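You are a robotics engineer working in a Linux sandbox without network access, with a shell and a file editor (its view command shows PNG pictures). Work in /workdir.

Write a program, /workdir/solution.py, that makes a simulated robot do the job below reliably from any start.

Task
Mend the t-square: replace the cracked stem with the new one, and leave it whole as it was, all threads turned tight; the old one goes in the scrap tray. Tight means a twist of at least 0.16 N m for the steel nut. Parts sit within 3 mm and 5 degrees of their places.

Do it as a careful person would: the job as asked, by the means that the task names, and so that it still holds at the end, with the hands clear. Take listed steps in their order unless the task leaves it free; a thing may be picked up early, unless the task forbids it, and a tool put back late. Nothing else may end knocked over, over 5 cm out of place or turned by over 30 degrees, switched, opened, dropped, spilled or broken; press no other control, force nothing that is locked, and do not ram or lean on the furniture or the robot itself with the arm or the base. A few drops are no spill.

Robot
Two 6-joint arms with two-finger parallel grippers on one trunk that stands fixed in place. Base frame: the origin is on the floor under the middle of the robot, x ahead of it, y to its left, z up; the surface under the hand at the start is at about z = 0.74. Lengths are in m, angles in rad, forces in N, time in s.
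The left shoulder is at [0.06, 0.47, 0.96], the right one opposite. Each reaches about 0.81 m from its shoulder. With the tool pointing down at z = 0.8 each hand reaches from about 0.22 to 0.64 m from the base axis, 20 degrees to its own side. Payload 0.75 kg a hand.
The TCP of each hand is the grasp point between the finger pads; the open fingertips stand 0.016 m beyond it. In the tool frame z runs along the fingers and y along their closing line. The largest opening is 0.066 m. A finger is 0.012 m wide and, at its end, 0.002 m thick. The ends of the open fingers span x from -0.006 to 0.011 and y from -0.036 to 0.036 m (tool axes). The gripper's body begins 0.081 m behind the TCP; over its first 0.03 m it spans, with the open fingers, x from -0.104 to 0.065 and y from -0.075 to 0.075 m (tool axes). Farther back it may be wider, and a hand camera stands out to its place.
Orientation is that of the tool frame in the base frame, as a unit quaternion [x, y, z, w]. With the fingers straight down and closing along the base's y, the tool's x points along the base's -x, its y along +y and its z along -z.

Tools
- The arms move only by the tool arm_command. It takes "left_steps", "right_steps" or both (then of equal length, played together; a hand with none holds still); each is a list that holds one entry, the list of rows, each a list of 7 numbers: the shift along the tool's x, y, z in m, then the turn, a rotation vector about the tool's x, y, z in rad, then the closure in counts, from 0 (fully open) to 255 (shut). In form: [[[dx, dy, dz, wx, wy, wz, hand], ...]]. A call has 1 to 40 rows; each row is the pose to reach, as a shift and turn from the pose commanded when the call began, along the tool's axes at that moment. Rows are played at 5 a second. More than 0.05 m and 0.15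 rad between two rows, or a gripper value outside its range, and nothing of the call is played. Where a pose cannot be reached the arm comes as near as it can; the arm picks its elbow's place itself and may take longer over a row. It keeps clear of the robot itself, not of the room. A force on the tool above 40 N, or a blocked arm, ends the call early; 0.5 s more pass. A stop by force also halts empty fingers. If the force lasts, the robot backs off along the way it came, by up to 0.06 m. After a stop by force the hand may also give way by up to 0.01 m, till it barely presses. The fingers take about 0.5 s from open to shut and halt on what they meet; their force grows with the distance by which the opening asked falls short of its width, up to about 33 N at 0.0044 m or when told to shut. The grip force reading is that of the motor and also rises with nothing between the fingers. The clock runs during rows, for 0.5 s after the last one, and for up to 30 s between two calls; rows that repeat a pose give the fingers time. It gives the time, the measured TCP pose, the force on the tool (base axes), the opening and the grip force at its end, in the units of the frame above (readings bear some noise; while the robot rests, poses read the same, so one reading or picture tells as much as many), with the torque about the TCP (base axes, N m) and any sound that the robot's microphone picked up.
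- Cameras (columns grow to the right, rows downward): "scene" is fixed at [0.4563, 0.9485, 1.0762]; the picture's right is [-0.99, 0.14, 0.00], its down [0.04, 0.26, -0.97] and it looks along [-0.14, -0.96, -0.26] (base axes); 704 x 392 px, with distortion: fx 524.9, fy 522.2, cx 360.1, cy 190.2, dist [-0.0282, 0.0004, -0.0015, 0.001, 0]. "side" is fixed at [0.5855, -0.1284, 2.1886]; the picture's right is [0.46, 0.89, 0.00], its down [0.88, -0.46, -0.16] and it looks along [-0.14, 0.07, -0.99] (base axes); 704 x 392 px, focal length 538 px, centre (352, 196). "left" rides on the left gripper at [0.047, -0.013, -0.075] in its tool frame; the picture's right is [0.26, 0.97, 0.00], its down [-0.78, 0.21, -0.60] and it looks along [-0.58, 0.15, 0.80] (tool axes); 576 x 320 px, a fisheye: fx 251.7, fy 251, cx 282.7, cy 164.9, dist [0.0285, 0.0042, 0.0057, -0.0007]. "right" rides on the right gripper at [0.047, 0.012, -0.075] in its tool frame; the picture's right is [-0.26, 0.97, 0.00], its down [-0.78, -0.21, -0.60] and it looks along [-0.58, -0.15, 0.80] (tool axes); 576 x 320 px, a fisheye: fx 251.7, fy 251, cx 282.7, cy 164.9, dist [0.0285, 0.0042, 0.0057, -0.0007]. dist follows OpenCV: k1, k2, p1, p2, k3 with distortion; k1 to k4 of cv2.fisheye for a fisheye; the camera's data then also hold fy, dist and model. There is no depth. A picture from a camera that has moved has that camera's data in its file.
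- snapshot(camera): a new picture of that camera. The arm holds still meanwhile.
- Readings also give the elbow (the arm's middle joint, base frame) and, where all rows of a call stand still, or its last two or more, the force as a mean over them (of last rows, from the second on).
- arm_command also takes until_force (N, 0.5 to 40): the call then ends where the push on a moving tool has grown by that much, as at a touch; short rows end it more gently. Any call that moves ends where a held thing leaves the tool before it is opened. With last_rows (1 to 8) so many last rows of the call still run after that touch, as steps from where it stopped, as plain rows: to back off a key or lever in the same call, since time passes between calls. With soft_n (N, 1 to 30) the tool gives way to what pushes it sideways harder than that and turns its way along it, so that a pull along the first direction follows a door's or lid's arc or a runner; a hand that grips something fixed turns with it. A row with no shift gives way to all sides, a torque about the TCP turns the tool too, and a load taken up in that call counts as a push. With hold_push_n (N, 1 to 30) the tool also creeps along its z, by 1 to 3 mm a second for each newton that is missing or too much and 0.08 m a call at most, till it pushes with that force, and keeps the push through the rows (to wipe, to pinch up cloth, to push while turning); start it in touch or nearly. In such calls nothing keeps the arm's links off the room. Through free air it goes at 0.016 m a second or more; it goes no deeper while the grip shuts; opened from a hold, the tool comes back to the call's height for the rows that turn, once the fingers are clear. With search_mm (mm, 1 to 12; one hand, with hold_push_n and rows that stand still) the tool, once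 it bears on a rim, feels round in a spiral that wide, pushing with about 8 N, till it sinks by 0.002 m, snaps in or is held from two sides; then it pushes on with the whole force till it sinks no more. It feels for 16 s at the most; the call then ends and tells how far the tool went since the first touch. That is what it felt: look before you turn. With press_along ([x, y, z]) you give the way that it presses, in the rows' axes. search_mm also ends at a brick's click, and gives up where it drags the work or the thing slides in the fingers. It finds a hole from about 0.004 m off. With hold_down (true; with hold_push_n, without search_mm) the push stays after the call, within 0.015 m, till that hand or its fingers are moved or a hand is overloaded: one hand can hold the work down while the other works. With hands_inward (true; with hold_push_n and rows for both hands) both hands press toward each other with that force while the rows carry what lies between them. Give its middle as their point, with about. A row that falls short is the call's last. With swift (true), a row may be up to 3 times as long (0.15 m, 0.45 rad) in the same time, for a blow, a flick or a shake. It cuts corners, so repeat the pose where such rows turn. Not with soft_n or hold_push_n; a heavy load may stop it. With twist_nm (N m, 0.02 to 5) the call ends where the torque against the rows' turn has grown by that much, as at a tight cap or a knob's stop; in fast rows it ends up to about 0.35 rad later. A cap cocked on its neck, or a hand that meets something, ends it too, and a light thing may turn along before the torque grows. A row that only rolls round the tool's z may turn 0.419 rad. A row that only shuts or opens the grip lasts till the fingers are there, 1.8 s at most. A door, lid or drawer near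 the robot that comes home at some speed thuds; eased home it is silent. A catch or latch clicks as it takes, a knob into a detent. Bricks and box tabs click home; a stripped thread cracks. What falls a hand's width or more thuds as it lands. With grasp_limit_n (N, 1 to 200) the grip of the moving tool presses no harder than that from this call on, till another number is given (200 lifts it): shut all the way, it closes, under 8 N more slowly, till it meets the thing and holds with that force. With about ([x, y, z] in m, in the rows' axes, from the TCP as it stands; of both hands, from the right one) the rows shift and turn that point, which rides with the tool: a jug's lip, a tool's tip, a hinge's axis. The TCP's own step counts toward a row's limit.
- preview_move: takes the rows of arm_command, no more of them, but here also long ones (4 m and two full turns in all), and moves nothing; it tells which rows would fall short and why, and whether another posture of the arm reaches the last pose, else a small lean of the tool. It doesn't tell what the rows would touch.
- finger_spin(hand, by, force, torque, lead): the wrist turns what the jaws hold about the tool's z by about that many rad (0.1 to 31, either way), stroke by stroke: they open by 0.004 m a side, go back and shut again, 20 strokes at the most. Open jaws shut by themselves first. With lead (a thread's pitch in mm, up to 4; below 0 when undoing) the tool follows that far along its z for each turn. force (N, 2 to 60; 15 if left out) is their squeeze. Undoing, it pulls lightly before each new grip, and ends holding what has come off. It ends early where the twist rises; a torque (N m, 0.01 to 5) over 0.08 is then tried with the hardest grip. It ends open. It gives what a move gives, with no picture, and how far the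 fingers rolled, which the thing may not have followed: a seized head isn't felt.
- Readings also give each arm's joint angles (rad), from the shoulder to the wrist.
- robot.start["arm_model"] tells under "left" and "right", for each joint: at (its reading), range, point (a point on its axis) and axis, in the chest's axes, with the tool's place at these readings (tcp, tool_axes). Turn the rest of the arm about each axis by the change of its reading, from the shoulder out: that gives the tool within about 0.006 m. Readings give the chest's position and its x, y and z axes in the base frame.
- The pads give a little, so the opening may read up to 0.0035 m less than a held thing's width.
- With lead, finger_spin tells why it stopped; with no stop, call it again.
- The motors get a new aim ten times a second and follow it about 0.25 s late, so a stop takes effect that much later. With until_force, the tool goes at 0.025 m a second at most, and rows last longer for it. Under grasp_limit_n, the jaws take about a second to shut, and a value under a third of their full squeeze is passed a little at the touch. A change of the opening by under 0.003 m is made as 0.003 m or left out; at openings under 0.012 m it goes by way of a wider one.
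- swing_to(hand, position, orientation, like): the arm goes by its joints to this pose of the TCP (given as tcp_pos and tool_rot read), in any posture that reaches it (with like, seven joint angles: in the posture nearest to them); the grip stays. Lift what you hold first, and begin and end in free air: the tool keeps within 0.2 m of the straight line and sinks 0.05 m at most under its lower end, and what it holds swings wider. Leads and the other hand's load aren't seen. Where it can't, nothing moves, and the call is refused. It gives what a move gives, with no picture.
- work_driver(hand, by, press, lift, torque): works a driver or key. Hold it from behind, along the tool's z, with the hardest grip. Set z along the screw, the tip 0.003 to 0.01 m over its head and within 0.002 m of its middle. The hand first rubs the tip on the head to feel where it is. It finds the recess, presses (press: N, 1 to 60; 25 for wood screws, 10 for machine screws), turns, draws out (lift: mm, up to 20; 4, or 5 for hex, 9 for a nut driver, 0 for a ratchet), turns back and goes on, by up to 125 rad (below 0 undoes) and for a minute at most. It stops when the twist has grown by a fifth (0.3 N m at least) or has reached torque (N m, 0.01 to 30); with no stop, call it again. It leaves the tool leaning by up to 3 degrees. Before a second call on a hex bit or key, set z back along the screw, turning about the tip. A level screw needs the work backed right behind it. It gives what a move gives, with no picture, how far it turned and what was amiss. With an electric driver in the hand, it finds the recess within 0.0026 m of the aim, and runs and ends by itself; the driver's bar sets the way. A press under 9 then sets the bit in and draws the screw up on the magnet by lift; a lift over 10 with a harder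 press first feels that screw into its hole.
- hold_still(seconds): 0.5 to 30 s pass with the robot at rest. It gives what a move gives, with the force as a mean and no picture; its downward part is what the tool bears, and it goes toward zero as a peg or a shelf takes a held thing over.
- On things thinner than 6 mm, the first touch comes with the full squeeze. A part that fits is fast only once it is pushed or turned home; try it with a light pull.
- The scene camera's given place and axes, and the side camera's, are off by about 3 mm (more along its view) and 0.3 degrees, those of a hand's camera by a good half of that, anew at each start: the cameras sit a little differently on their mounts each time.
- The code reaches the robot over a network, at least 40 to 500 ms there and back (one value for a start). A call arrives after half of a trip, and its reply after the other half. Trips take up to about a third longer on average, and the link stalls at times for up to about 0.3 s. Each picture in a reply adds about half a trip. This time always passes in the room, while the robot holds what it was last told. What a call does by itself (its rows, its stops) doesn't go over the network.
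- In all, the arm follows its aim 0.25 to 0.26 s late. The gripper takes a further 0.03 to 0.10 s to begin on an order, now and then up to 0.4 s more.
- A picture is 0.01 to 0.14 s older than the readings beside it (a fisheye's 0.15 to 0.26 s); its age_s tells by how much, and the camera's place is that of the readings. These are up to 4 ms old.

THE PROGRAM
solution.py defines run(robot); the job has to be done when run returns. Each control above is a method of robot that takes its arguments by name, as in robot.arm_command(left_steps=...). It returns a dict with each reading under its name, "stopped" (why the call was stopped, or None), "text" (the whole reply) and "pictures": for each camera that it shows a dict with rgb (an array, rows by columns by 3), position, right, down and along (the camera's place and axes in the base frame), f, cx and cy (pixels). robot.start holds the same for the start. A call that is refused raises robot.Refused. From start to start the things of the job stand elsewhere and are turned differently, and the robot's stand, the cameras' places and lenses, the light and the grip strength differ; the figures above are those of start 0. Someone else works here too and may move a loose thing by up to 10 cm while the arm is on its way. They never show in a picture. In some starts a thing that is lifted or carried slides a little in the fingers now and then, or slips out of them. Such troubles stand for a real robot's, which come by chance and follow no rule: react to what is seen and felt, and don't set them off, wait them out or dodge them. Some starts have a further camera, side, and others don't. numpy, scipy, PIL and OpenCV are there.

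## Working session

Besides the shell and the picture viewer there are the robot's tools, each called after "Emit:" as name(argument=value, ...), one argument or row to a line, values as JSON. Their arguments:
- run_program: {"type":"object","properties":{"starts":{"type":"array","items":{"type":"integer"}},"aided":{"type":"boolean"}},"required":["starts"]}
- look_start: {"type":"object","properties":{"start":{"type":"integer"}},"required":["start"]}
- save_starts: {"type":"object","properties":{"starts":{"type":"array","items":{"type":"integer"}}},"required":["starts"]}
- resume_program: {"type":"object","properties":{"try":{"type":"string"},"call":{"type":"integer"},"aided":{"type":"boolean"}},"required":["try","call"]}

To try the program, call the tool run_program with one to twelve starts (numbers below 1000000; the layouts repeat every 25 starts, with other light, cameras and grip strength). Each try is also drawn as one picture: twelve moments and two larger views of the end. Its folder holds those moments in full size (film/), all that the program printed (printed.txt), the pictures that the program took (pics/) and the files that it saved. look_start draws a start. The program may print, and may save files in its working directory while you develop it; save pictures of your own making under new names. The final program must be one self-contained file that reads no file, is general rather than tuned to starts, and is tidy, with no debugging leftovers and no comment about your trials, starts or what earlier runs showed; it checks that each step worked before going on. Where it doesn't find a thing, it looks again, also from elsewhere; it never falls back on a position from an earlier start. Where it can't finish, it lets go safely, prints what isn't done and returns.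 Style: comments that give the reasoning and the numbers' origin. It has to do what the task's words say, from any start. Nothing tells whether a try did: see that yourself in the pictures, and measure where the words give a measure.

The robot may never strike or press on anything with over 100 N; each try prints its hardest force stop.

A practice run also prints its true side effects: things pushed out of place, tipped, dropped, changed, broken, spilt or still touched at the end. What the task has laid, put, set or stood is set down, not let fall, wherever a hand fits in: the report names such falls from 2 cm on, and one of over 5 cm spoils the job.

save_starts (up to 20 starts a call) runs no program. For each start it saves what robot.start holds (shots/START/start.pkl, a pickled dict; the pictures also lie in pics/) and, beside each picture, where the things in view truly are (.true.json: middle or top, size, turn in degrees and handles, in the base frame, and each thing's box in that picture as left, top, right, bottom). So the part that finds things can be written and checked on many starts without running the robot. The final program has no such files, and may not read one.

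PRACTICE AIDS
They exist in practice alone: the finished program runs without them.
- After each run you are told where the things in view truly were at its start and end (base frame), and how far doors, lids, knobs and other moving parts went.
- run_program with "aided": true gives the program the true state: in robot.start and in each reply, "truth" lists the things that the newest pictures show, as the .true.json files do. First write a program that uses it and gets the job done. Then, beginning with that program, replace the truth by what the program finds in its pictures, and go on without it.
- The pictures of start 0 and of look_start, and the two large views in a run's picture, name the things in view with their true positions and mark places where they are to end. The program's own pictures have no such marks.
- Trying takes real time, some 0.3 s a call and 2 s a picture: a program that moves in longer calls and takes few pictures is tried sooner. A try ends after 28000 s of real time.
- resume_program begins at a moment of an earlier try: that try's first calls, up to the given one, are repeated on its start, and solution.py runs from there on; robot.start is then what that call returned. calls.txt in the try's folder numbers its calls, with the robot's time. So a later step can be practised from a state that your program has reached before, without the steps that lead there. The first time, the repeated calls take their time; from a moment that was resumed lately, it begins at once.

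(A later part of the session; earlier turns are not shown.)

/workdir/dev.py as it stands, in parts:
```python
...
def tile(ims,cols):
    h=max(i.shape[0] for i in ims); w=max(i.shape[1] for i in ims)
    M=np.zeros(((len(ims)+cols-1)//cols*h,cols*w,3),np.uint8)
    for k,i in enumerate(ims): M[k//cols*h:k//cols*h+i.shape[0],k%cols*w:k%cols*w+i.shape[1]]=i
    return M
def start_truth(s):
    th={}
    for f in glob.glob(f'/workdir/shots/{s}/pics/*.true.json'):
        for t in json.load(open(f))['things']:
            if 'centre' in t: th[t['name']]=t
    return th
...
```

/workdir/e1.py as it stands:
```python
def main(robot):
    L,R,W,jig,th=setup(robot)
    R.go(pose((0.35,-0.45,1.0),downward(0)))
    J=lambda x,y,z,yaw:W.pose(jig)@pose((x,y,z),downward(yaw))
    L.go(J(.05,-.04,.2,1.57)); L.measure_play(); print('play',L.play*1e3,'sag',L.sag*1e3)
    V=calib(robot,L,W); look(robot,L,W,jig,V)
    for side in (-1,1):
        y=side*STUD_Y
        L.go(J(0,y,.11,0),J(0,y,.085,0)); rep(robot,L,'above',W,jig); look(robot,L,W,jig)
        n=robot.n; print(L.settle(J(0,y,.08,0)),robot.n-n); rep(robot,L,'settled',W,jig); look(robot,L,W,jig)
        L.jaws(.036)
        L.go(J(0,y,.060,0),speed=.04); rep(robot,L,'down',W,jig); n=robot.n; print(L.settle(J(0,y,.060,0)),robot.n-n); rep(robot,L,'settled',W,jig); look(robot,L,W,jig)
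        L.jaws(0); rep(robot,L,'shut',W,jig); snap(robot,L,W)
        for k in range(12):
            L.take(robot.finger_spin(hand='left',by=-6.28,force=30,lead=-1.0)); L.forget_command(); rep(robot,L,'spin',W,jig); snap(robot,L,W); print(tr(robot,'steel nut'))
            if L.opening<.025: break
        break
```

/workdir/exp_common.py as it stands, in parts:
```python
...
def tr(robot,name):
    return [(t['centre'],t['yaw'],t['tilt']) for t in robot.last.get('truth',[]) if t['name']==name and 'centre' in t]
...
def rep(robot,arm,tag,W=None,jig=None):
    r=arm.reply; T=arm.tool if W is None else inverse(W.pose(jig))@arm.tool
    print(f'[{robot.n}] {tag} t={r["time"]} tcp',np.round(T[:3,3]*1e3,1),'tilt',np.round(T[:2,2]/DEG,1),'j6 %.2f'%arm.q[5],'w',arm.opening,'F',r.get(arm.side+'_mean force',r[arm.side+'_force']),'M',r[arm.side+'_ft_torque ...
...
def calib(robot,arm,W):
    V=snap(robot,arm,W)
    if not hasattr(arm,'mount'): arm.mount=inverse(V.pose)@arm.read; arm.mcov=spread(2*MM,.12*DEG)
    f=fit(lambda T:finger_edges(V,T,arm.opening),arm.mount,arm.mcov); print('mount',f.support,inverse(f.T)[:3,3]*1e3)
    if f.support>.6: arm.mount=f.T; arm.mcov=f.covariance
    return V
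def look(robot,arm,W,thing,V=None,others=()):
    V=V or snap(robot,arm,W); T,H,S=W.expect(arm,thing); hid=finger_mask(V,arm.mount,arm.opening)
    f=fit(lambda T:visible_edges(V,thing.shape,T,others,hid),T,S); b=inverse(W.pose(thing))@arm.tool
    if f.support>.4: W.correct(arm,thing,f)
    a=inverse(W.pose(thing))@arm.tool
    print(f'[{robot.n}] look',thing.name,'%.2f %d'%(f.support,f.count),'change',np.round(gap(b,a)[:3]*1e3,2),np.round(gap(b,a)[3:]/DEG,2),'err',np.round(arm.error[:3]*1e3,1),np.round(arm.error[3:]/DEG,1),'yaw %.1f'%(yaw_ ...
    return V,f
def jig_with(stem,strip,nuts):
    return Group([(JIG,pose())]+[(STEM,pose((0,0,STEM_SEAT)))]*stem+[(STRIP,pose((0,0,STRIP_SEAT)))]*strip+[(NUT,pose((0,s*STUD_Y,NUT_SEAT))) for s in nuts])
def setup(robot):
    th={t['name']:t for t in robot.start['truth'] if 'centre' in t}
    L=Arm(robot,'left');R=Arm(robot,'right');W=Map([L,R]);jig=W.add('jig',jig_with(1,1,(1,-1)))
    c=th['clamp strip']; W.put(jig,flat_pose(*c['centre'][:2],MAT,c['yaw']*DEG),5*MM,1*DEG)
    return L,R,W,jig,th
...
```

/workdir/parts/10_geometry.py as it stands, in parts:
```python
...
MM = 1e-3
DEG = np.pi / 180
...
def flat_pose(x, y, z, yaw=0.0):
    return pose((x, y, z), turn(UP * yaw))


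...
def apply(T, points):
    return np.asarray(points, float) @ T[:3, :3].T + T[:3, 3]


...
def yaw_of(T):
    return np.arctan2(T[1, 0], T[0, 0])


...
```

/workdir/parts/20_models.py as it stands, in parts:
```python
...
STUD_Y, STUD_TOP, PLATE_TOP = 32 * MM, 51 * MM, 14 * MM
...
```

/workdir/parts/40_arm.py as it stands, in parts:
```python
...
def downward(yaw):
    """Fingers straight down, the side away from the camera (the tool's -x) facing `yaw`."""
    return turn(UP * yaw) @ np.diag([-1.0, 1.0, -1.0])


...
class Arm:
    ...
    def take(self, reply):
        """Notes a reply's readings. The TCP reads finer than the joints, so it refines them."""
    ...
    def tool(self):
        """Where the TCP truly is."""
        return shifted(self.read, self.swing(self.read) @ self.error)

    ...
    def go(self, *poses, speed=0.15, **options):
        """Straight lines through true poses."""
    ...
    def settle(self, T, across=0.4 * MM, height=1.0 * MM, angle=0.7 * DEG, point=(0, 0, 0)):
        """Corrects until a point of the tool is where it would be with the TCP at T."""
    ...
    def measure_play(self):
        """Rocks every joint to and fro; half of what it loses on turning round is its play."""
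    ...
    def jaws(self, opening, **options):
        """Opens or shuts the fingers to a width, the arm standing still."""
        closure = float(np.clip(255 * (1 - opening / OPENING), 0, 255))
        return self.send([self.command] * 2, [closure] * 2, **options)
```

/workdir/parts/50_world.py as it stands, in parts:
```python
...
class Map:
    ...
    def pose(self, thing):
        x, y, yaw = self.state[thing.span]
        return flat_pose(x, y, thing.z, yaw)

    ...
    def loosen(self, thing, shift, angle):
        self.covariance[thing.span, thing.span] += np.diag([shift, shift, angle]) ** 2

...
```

View /workdir/start0/pics/000_scene.png

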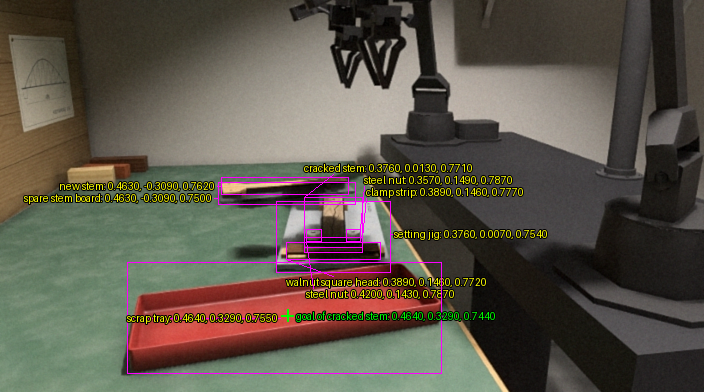

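View /workdir/start0/pics/000_side.png

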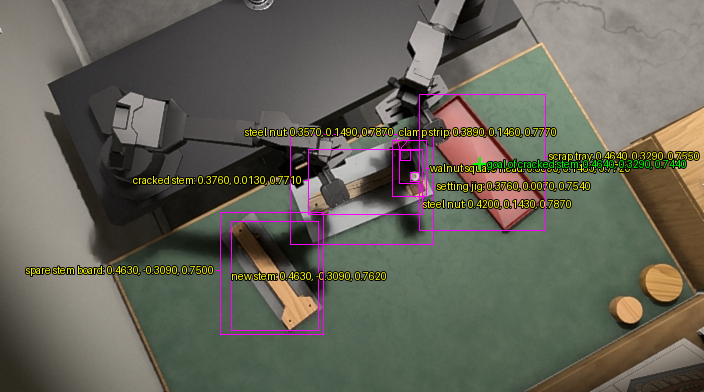

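```bash
cd /workdir && cat dev.py build.sh mont.py && ls runs/005_start1 runs/005_start1/pics | head -60 && cat runs/005_start1/printed.txt | cut -c1-330 | tail -40
```

```text
import glob,pickle,json,sys,time
def load_parts(upto='99'):
    g=globals()
    for f in sorted(glob.glob('/workdir/parts/*.py')):
        if f.split('/')[-1][:2]<=upto: exec(compile(open(f).read(),f,'exec'),g)
load_parts()
np.set_printoptions(precision=2,suppress=True,linewidth=200)
def tool_of(r,side): return pose(r[side+'_tcp_pos'],Rotation.from_quat(r[side+'_tool_rot']).as_matrix())
def gam(rgb,g=0.6): return np.ascontiguousarray((255*(np.asarray(rgb)[...,::-1]/255.)**g).astype(np.uint8))
def tile(ims,cols):
    h=max(i.shape[0] for i in ims); w=max(i.shape[1] for i in ims)
    M=np.zeros(((len(ims)+cols-1)//cols*h,cols*w,3),np.uint8)
    for k,i in enumerate(ims): M[k//cols*h:k//cols*h+i.shape[0],k%cols*w:k%cols*w+i.shape[1]]=i
    return M
def start_truth(s):
    th={}
    for f in glob.glob(f'/workdir/shots/{s}/pics/*.true.json'):
        for t in json.load(open(f))['things']:
            if 'centre' in t: th[t['name']]=t
    return th
def rectify(V,T,z,x0,x1,y0,y1,s=5,g=0.5,grid=10):
    X,Y=np.meshgrid(np.arange(x0,x1,1/s),np.arange(y1,y0,-1/s))
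    P=np.stack([X,Y,np.full_like(X,z)],-1)*MM
    im=gam(V.sample(V.rgb,V.project(apply(T,P))),g)
    for x in range(int(np.ceil(x0/grid))*grid,x1,grid):
        for y in range(int(np.ceil(y0/grid))*grid,y1,grid):
            cv2.circle(im,(int((x-x0)*s),int((y1-y)*s)),1,(255,255,0),-1)
        if x%20==0: cv2.putText(im,str(x),(int((x-x0)*s)-8,12),0,.4,(255,0,255))
    for y in range(int(np.ceil(y0/grid))*grid,y1,grid):
        if y%20==0: cv2.putText(im,str(y),(0,int((y1-y)*s)+4),0,.4,(255,0,255))
    return im
def draw(V,fs,s=1.6):
    im=cv2.resize(gam(V.rgb),None,fx=s,fy=s,interpolation=cv2.INTER_CUBIC)
    for f in (fs if isinstance(fs,list) else [fs]):
      if f.count:
        for p,ok in zip(f.edges.pixels,f.found): cv2.circle(im,tuple(((p+.5)*s*16-8).astype(int)),14,(0,255,0) if ok else (0,0,255),-1,cv2.LINE_AA,4)
    return im
#!/bin/bash
cd /workdir; cat parts/*.py "$@" > solution.py; python3 -c "import ast;ast.parse(open('solution.py').read())"
import sys,cv2,numpy as np
def mont(files,out,cols=2,scale=1.0):
    ims=[cv2.imread(f) for f in files]
    ims=[cv2.resize(i,None,fx=scale,fy=scale,interpolation=cv2.INTER_CUBIC) for i in ims]
    h=max(i.shape[0] for i in ims); w=max(i.shape[1] for i in ims)
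    rows=(len(ims)+cols-1)//cols
    M=np.zeros((rows*h,cols*w,3),np.uint8)
    for k,i in enumerate(ims):
        M[k//cols*h:k//cols*h+i.shape[0],k%cols*w:k%cols*w+i.shape[1]]=i
        cv2.putText(M,files[k].replace('/pics','')[-28:],(k%cols*w+3,k//cols*h+12),0,0.4,(0,255,255),1)
    cv2.imwrite(out,M)
if __name__=='__main__':
    mont(sys.argv[4:],sys.argv[1],int(sys.argv[2]),float(sys.argv[3]))
runs/005_start1:
calls.txt
film
film.png
log.pkl
pics
printed.txt
solution.py

runs/005_start1/pics:
000_left.json
000_left.png
000_right.json
000_right.png
000_scene.json
000_scene.png
000_side.json
000_side.png
011_left.json
011_left.png
014_left.json
014_left.png
018_left.json
018_left.png
031_left.json
031_left.png
034_left.json
034_left.png
037_left.json
037_left.png
040_left.json
040_left.png
043_left.json
043_left.png
play [2.29756737 9.33519544 5.77837715 1.35263526 1.62852688 1.        ] sag [-1.6305741  -4.02893379 -2.88380803  7.89024329  1.12594393 -3.72281863]
mount 0.8390804597701149 [ 48.22345926 -11.78025792 -76.3606338 ]
[9] look jig 0.84 476 change [-5.4  -2.43  3.13] [-2.49 -0.74  0.92] err [-3.5  1.8  3.1] [-2.1  1.5  0.9] yaw -98.0
[10] above t=17.2 tcp [  1.1 -30.3  87.7] tilt [0.2 0.1] j6 -0.98 w 0.066 F [-0.3, -1.2, 1.3] M [0.06, 0.07, 0.05] g 0.1 None []
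[11] look jig 0.83 456 change [-0.56  1.18 -1.31] [0.22 0.33 0.77] err [-2.7  2.8  1.8] [-1.8  1.4  1.7] yaw -98.0
True 3
[14] settled t=21.0 tcp [ -0.1 -31.8  79.2] tilt [ 0.  -0.1] j6 -1.00 w 0.066 F [0.7, -0.6, 2.1] M [0.01, 0.08, 0.03] g 0.0 None []
[15] look jig 0.82 445 change [0.09 0.16 0.02] [-0.03  0.03  0.03] err [-2.5  2.8  1.8] [-1.8  1.5  1.8] yaw -98.0
[17] down t=24.2 tcp [ -1.2 -33.2  61.3] tilt [-0.2 -0.5] j6 -1.01 w 0.036 F [-0.1, 0.1, 1.7] M [0.05, 0.11, 0.02] g 0.1 None []
False 8
[25] settled t=33.1 tcp [ -0.1 -32.7  58.8] tilt [ 0.1 -0.1] j6 -1.01 w 0.036 F [0.0, 0.3, -2.4] M [-0.01, -0.04, -0.02] g 0.1 None []
[26] look jig 0.74 308 change [-0.05  0.16  0.02] [0.08 0.03 0.09] err [-2.4  3.   1.8] [-1.7  1.4  1.9] yaw -98.0
[27] shut t=34.8 tcp [ -0.1 -32.5  59.7] tilt [-0.1 -0.1] j6 -1.01 w 0.022 F [-0.65, 0.7, -0.37] M [-0.02, -0.05, -0.03] g 26.1 None []
[29] spin t=83.3 tcp [ -3.7 -31.4  64. ] tilt [1.  1.2] j6 2.09 w 0.0658 F [0.29, -0.26, 0.02] M [0.04, -0.02, -0.01] g 0.0 None ['fingers rolled: -6.283', 'strokes: 4']
[([0.377, 0.212, 0.788], -114.0, 0), ([0.44, 0.204, 0.787], -98.0, 0)]
[31] spin t=168.5 tcp [ -2.1 -31.2  58.1] tilt [ 0.6 -0.3] j6 1.98 w 0.0655 F [0.19, 0.04, 0.06] M [-0.06, -0.06, 0.05] g 0.1 None ['fingers rolled: -6.283', 'strokes: 5']
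[([0.377, 0.212, 0.789], -120.0, 0), ([0.441, 0.204, 0.787], -97.0, 0)]
[33] spin t=225.5 tcp [-15.1 -39.4  50.1] tilt [-0.8 -2.3] j6 -0.49 w 0.0112 F [-0.15, 0.49, 4.81] M [-0.04, 0.04, 0.03] g 26.0 the grip shut on nothing ['fingers rolled: -3.84', 'strokes: 2', 'stopped: the grip shut on nothing']
[([0.378, 0.211, 0.79], 126.0, 0), ([0.442, 0.203, 0.787], -98.0, 0)]
```

```bash
cd /workdir && cat > e2.py <<'EOF'
def roll(arm,angle,rate=0.4,dz=0.0,**options):
    n=int(np.ceil(abs(angle)/rate)); sign=np.sign(arm.chain.axes[5]@arm.chain.tool[:3,2])
    rows=[[0,0,dz*(k+1)/n,0,0,float(angle*(k+1)/n),arm.closure] for k in range(n)]
    arm.take(arm.robot.arm_command(**{arm.side+'_steps':[rows]},**options))
    arm.command[5]+=sign*angle
    if arm.reply['stopped']: arm.command[5]=arm.q[5]
def main(robot):
    L,R,W,jig,th=setup(robot)
    print('sign',L.chain.axes[5]@L.chain.tool[:3,2],L.chain.low,L.chain.high)
    sign=np.sign(L.chain.axes[5]@L.chain.tool[:3,2])
    R.go(pose((0.35,-0.45,1.0),downward(0)))
    J=lambda x,y,z,yaw:W.pose(jig)@pose((x,y,z),downward(yaw))
    L.go(J(.05,-.04,.2,1.57)); L.measure_play(); print('play',L.play*1e3,'sag',L.sag*1e3)
    V=calib(robot,L,W); look(robot,L,W,jig,V)
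    y=-STUD_Y
    L.go(J(0,y,.11,0),J(0,y,.085,0)); rep(robot,L,'above',W,jig); look(robot,L,W,jig)
    L.jaws(.034)
    roll(L,sign*(2.9*sign-L.q[5])); rep(robot,L,'wound',W,jig); look(robot,L,W,jig)
    def here(z):
        return pose(apply(W.pose(jig),(0,y,z)),downward(yaw_of(L.tool@pose(rotation=np.diag([-1.,1,-1])))))
    L.go(here(.060),speed=.04)
    print(tr(robot,'steel nut'),tr(robot,'walnut square head'))
    for k in range(13):
        n=robot.n; ok=L.settle(here(.060+k*.0007),across=.8*MM,height=1.5*MM,angle=1*DEG); rep(robot,L,f'settled {ok} {robot.n-n}',W,jig)
        L.jaws(0); rep(robot,L,'shut',W,jig)
        total=5.8
        if k==0:
            for i in range(4):
                roll(L,-.05); rep(robot,L,'loosen',W,jig); total-=.05
        roll(L,-total); rep(robot,L,'rolled',W,jig)
        L.jaws(.034); rep(robot,L,'open',W,jig)
        if k%3==0: look(robot,L,W,jig)
        roll(L,5.8); rep(robot,L,'back',W,jig)
        jig.shape=jig_with(1,1,(1,)); W.loosen(jig,1*MM,.5*DEG)
        look(robot,L,W,jig); print(k,tr(robot,'steel nut'),tr(robot,'walnut square head'))
EOF
./build.sh exp_common.py e2.py
```

```text
(no output)
```

Emit:
run_program(
  starts=[1],
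  aided=true,
)

```text
start 1: the program ran to its end; ended at 173 s after 98 calls; force stops 0; side effects: none; picture: runs/006_start1/film.png
truly, at the start (base frame, m): setting jig middle [0.39, 0.069, 0.754], turned -98.0 degrees; walnut square head middle [0.408, 0.208, 0.772], turned -98.0 degrees; new stem middle [0.461, -0.255, 0.762], turned 155.0 degrees; clamp strip middle [0.408, 0.208, 0.777], turned -98.0 degrees; steel nut middle [0.377, 0.212, 0.787], turned -98.0 degrees; steel nut middle [0.44, 0.204, 0.787], turned -98.0 degrees; cracked stem middle [0.391, 0.075, 0.771], turned -98.0 degrees; scrap tray top [0.471, 0.376, 0.744], turned -7.0 degrees; scrap tray middle [0.471, 0.376, 0.755], turned -7.0 degrees; spare stem board middle [0.461, -0.255, 0.75], turned 155.0 degrees
truly, at the end (base frame, m): setting jig middle [0.39, 0.069, 0.754], turned -98.0 degrees; walnut square head middle [0.409, 0.207, 0.772], turned -98.0 degrees; new stem middle [0.461, -0.255, 0.762], turned 155.0 degrees; clamp strip middle [0.409, 0.207, 0.777], turned -98.0 degrees; steel nut middle [0.377, 0.212, 0.793], turned -115.0 degrees; steel nut middle [0.441, 0.203, 0.787], turned -97.0 degrees; cracked stem middle [0.391, 0.075, 0.771], turned -98.0 degrees; scrap tray top [0.471, 0.376, 0.744], turned -7.0 degrees; scrap tray middle [0.471, 0.376, 0.755], turned -7.0 degrees; spare stem board middle [0.461, -0.255, 0.75], turned 155.0 degrees
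 0.1 -31.4  66.3] tilt [0.6 0.4] j6 2.90 w 0.022 F [-0.9, 0.0, 0.3] M [-0.01, -0.1, -0.03] g 25.6 None []
[84] open t=146.5 tcp [  0.2 -31.7  66.3] tilt [0.8 0.2] j6 2.90 w 0.034 F [0.29, -0.17, -0.35] M [0.02, 0.02, 0.02] g 0.1 None []
[85] back t=150.2 tcp [ -0.2 -31.6  66.3] tilt [0.6 0.4] j6 -2.88 w 0.034 F [-0.2, 0.3, -0.2] M [-0.08, -0.04, 0.03] g 0.0 None []
[86] look jig 0.69 168 change [ 0.06 -0.08 -0.04] [-0.01  0.01  0.07] err [-2.4  2.5  1.9] [-1.8  1.6  1.7] yaw -98.4
10 [([0.377, 0.212, 0.793], -57.0, 0), ([0.44, 0.203, 0.787], -98.0, 0)] [([0.409, 0.208, 0.772], -98.0, 0)]
[86] settled True 0 t=150.2 tcp [ -0.1 -31.7  66.2] tilt [0.6 0.4] j6 -2.88 w 0.034 F [-0.2, 0.3, -0.2] M [-0.08, -0.04, 0.03] g 0.0 None []
[87] shut t=151.8 tcp [ -0.1 -31.9  66.3] tilt [0.5 0.3] j6 -2.89 w 0.022 F [0.02, -0.01, -0.04] M [0.02, -0.06, -0.03] g 26.6 None []
[88] rolled t=155.7 tcp [ -0.5 -31.8  66.4] tilt [0.6 0.2] j6 2.90 w 0.022 F [0.5, 0.5, 0.9] M [0.0, 0.0, 0.0] g 25.7 None []
[89] open t=156.9 tcp [ -0.3 -32.   66.4] tilt [0.7 0.1] j6 2.91 w 0.034 F [0.16, -0.07, -0.34] M [0.01, -0.03, 0.0] g 0.1 None []
[90] back t=160.7 tcp [  0.3 -31.7  66.2] tilt [0.7 0.4] j6 -2.89 w 0.034 F [-0.2, 0.2, -1.0] M [0.04, 0.0, 0.0] g 0.1 None []
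[91] look jig 0.67 159 change [ 0.06 -0.24 -0.  ] [ 0.03 -0.01 -0.17] err [-2.4  2.5  1.9] [-1.8  1.6  1.7] yaw -98.2
11 [([0.377, 0.212, 0.793], -85.0, 0), ([0.441, 0.203, 0.787], -98.0, 0)] [([0.409, 0.208, 0.772], -98.0, 0)]
[92] settled True 1 t=162.2 tcp [ -0.5 -32.   67.8] tilt [-0.1  0. ] j6 -2.88 w 0.034 F [-1.6, 0.9, -1.1] M [-0.1, -0.05, 0.03] g 0.0 None []
[93] shut t=163.4 tcp [ -0.5 -31.4  68.6] tilt [-0.2  0.2] j6 -2.87 w 0.022 F [-2.01, 1.9, -0.46] M [-0.11, -0.06, 0.0] g 26.0 None []
[94] rolled t=167.2 tcp [  0.3 -31.3  69.7] tilt [-0.2  0.1] j6 2.91 w 0.022 F [-1.7, 3.5, 0.3] M [0.03, -0.01, -0.01] g 26.2 None []
[95] open t=168.4 tcp [  0.8 -30.   69.8] tilt [0.  0.4] j6 2.92 w 0.034 F [-1.15, 0.96, -0.02] M [0.06, 0.05, -0.01] g 0.0 None []
[96] look jig 0.60 108 change [ 0.24 -0.57 -0.16] [ 0.06 -0.08 -0.02] err [-2.8  2.   1.8] [-1.8  1.5  1.7] yaw -98.2
[97] back t=172.5 tcp [  0.9 -31.   70.1] tilt [0.  0.2] j6 -2.87 w 0.034 F [-0.3, 1.7, -0.1] M [0.07, 0.03, -0.01] g 0.1 None []
[98] look jig 0.69 174 change [-0.14 -0.08  0.06] [0.04 0.07 0.06] err [-2.8  2.1  1.8] [-1.8  1.5  1.7] yaw -98.3
12 [([0.377, 0.212, 0.793], -115.0, 0), ([0.441, 0.203, 0.787], -97.0, 0)] [([0.409, 0.207, 0.772], -98.0, 0)]
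```

```bash
cd /workdir && grep -E "^[0-9]|loosen|rolled|sign|wound|^\[\(" runs/006_start1/printed.txt | cut -c1-190
```

```text
sign -0.9999996773910341 [-3.05433 -1.81514  0.03491 -3.05433 -1.8326  -3.05433] [3.05433 1.22173 3.10669 3.05433 2.19911 3.05433]
[13] wound t=20.6 tcp [  0.8 -28.3  83.9] tilt [-0.3 -0. ] j6 -2.90 w 0.034 F [0.8, -0.3, 0.0] M [-0.02, -0.04, -0.06] g 0.1 None []
[([0.377, 0.212, 0.787], -98.0, 0), ([0.44, 0.204, 0.787], -98.0, 0)] [([0.408, 0.208, 0.772], -98.0, 0)]
[17] loosen t=24.6 tcp [  0.1 -32.4  60.2] tilt [-0.1 -0.2] j6 -2.87 w 0.0217 F [1.0, 0.4, 3.3] M [-0.05, -0.03, -0.12] g 26.8 None []
[18] loosen t=25.6 tcp [  0.1 -32.4  60.1] tilt [-0.  -0.1] j6 -2.83 w 0.0215 F [1.6, -0.7, 2.8] M [0.08, 0.03, -0.19] g 26.0 None []
[19] loosen t=26.4 tcp [  0.2 -32.4  60.1] tilt [-0.  -0.1] j6 -2.78 w 0.0215 F [1.9, -0.4, 2.8] M [0.07, -0.03, -0.23] g 25.9 None []
[20] loosen t=27.3 tcp [  0.2 -32.4  60.1] tilt [-0.  -0.1] j6 -2.72 w 0.0215 F [1.7, -0.5, 2.9] M [0.06, -0.04, -0.18] g 26.5 None []
[21] rolled t=30.9 tcp [  0.3 -32.1  60.6] tilt [-0.1  0. ] j6 2.89 w 0.0215 F [0.4, 0.3, 8.0] M [0.05, 0.0, -0.05] g 25.7 None []
0 [([0.377, 0.212, 0.788], -130.0, 0), ([0.44, 0.204, 0.787], -97.0, 0)] [([0.408, 0.208, 0.772], -97.0, 0)]
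[27] rolled t=41.9 tcp [ -0.5 -32.2  60.5] tilt [-0.1  0.1] j6 2.89 w 0.0215 F [-0.3, 0.2, 8.4] M [0.0, -0.06, -0.04] g 26.1 None []
1 [([0.377, 0.212, 0.789], -159.0, 0), ([0.44, 0.204, 0.787], -97.0, 0)] [([0.408, 0.208, 0.772], -97.0, 0)]
[33] rolled t=53.2 tcp [  0.2 -31.   64.1] tilt [-0.1  0. ] j6 2.88 w 0.0215 F [-1.8, 0.8, -0.5] M [0.06, 0.04, -0.04] g 26.3 None []
2 [([0.377, 0.212, 0.79], 171.0, 0), ([0.441, 0.204, 0.787], -97.0, 0)] [([0.409, 0.208, 0.772], -97.0, 0)]
[42] rolled t=68.0 tcp [ -0.1 -31.7  62. ] tilt [-0.4 -0.5] j6 2.89 w 0.0215 F [-2.1, 1.9, 3.9] M [-0.07, 0.07, -0.03] g 26.1 None []
3 [([0.377, 0.212, 0.791], 142.0, 0), ([0.44, 0.204, 0.787], -97.0, 0)] [([0.409, 0.208, 0.772], -97.0, 0)]
[50] rolled t=80.9 tcp [ -0.1 -32.3  62.6] tilt [0.1 0.3] j6 2.91 w 0.0215 F [1.5, -2.4, -0.5] M [-0.07, -0.14, -0.04] g 26.0 None []
4 [([0.377, 0.212, 0.792], 113.0, 0), ([0.44, 0.204, 0.787], -97.0, 0)] [([0.409, 0.208, 0.772], -97.0, 0)]
[55] rolled t=91.3 tcp [ -0.9 -32.7  63.9] tilt [0.1 0.4] j6 2.91 w 0.0215 F [1.4, -1.0, 0.0] M [0.06, -0.11, -0.01] g 25.9 None []
5 [([0.376, 0.212, 0.793], 84.0, 0), ([0.44, 0.204, 0.787], -98.0, 0)] [([0.408, 0.208, 0.772], -98.0, 0)]
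[60] rolled t=101.5 tcp [ -0.2 -31.4  64.9] tilt [0.2 0.5] j6 2.91 w 0.0217 F [1.9, -0.5, 0.4] M [0.0, -0.01, -0.04] g 25.9 None []
6 [([0.377, 0.212, 0.793], 55.0, 0), ([0.44, 0.203, 0.787], -97.0, 0)] [([0.409, 0.207, 0.772], -98.0, 0)]
[66] rolled t=112.0 tcp [ -0.2 -31.9  65.3] tilt [0.2 0.5] j6 2.91 w 0.0217 F [1.4, -1.3, 0.0] M [-0.01, -0.04, -0.03] g 26.3 None []
7 [([0.377, 0.212, 0.793], 28.0, 0), ([0.441, 0.204, 0.787], -98.0, 0)] [([0.409, 0.208, 0.772], -98.0, 0)]
[71] rolled t=122.8 tcp [ -0.2 -32.2  65.7] tilt [0.4 0.4] j6 2.91 w 0.022 F [-0.2, 0.8, -0.3] M [-0.03, -0.06, -0.03] g 26.0 None []
8 [([0.377, 0.212, 0.793], -1.0, 0), ([0.44, 0.203, 0.787], -98.0, 0)] [([0.409, 0.208, 0.772], -98.0, 0)]
[76] rolled t=133.2 tcp [ -0.6 -32.5  66.1] tilt [0.2 0.2] j6 2.91 w 0.022 F [0.6, -0.5, 0.6] M [-0.02, 0.02, -0.02] g 25.9 None []
9 [([0.377, 0.212, 0.793], -29.0, 0), ([0.44, 0.203, 0.787], -97.0, 0)] [([0.409, 0.207, 0.772], -98.0, 0)]
[83] rolled t=145.0 tcp [  0.1 -31.4  66.3] tilt [0.6 0.4] j6 2.90 w 0.022 F [-0.9, 0.0, 0.3] M [-0.01, -0.1, -0.03] g 25.6 None []
10 [([0.377, 0.212, 0.793], -57.0, 0), ([0.44, 0.203, 0.787], -98.0, 0)] [([0.409, 0.208, 0.772], -98.0, 0)]
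[88] rolled t=155.7 tcp [ -0.5 -31.8  66.4] tilt [0.6 0.2] j6 2.90 w 0.022 F [0.5, 0.5, 0.9] M [0.0, 0.0, 0.0] g 25.7 None []
11 [([0.377, 0.212, 0.793], -85.0, 0), ([0.441, 0.203, 0.787], -98.0, 0)] [([0.409, 0.208, 0.772], -98.0, 0)]
[94] rolled t=167.2 tcp [  0.3 -31.3  69.7] tilt [-0.2  0.1] j6 2.91 w 0.022 F [-1.7, 3.5, 0.3] M [0.03, -0.01, -0.01] g 26.2 None []
12 [([0.377, 0.212, 0.793], -115.0, 0), ([0.441, 0.203, 0.787], -97.0, 0)] [([0.409, 0.207, 0.772], -98.0, 0)]
```

```bash
cd /workdir && ls runs/006_start1/pics | grep png | tr '\n' ' '
```

```text
000_left.png 000_right.png 000_scene.png 000_side.png 011_left.png 014_left.png 017_left.png 028_left.png 031_left.png 037_left.png 045_left.png 055_left.png 058_left.png 068_left.png 074_left.png 079_left.png 082_left.png 088_left.png 094_left.png 099_left.png 102_left.png 109_left.png 115_left.png 121_left.png 123_left.png 
```

```bash
cd /workdir && cat > lay.py <<'EOF'
from dev import *
S=420
def px(p): return (int((0.55-p[1])*S*0.62*1.0),int((0.8-p[0])*S*0.62))
ims=[]
for s in range(25):
    th=start_truth(s); im=np.full((int(.6*S*.62)+6,int(1.1*S*.62),3),255,np.uint8)
    def poly(T,pts,c): cv2.polylines(im,[np.array([px(apply(T,(x*MM,y*MM,0))) for x,y in pts])],True,c,1,cv2.LINE_AA)
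    P=lambda n:flat_pose(*th[n]['centre'][:2],0,th[n]['yaw']*DEG)
    rect=lambda a,b,c:[(a,-c),(b,-c),(b,c),(a,c)]
    J=P('clamp strip'); poly(J,rect(-35,315,90),(90,90,90)); st=[(-18,-46),(18,-46),(36,-22),(286,-22),(286,22),(36,22),(18,46),(-18,46)]
    poly(J,st,(0,120,200))
    if 'scrap tray' in th: poly(P('scrap tray'),rect(-185,185,70),(0,0,255))
    if 'new stem' in th: poly(P('spare stem board'),rect(-160,160,55),(90,90,90)); poly(P('new stem')@pose((-.134,0,0)),st,(0,120,200))
    for y in (.47,-.47): cv2.circle(im,px((.06,y)),int(.585*S*.62),(0,160,0),1,cv2.LINE_AA)
    cv2.putText(im,str(s),(3,14),0,.5,(0,0,0)); cv2.rectangle(im,(0,0),im.shape[1::-1],(0,0,0))
    ims.append(im)
cv2.imwrite('v/lay.png',tile(ims,5))
EOF
python3 lay.py; head -5 runs/006_start1/calls.txt; tail -3 runs/006_start1/calls.txt
```

```text
1 3.6 s arm_command
2 6.0 s arm_command
3 7.0 s arm_command
4 8.2 s arm_command
5 9.2 s arm_command
96 168.6 s snapshot
97 172.5 s arm_command
98 172.7 s snapshotTraceback (most recent call last):
  File "/workdir/lay.py", line 13, in <module>
    if 'new stem' in th: poly(P('spare stem board'),rect(-160,160,55),(90,90,90)); poly(P('new stem')@pose((-.134,0,0)),st,(0,120,200))
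                              ~^^^^^^^^^^^^^^^^^^^^
  File "/workdir/lay.py", line 8, in <lambda>
    P=lambda n:flat_pose(*th[n]['centre'][:2],0,th[n]['yaw']*DEG)
                          ~~^^^
KeyError: 'spare stem board'
```

View /workdir/v/lay.png

```text
The path /workdir/v/lay.png does not exist. Please provide a valid path.
```

```bash
cd /workdir && sed -i "s/poly(P('spare stem board'),rect/poly(P('new stem'),rect/" lay.py && python3 lay.py
```

```text
(no output)
```

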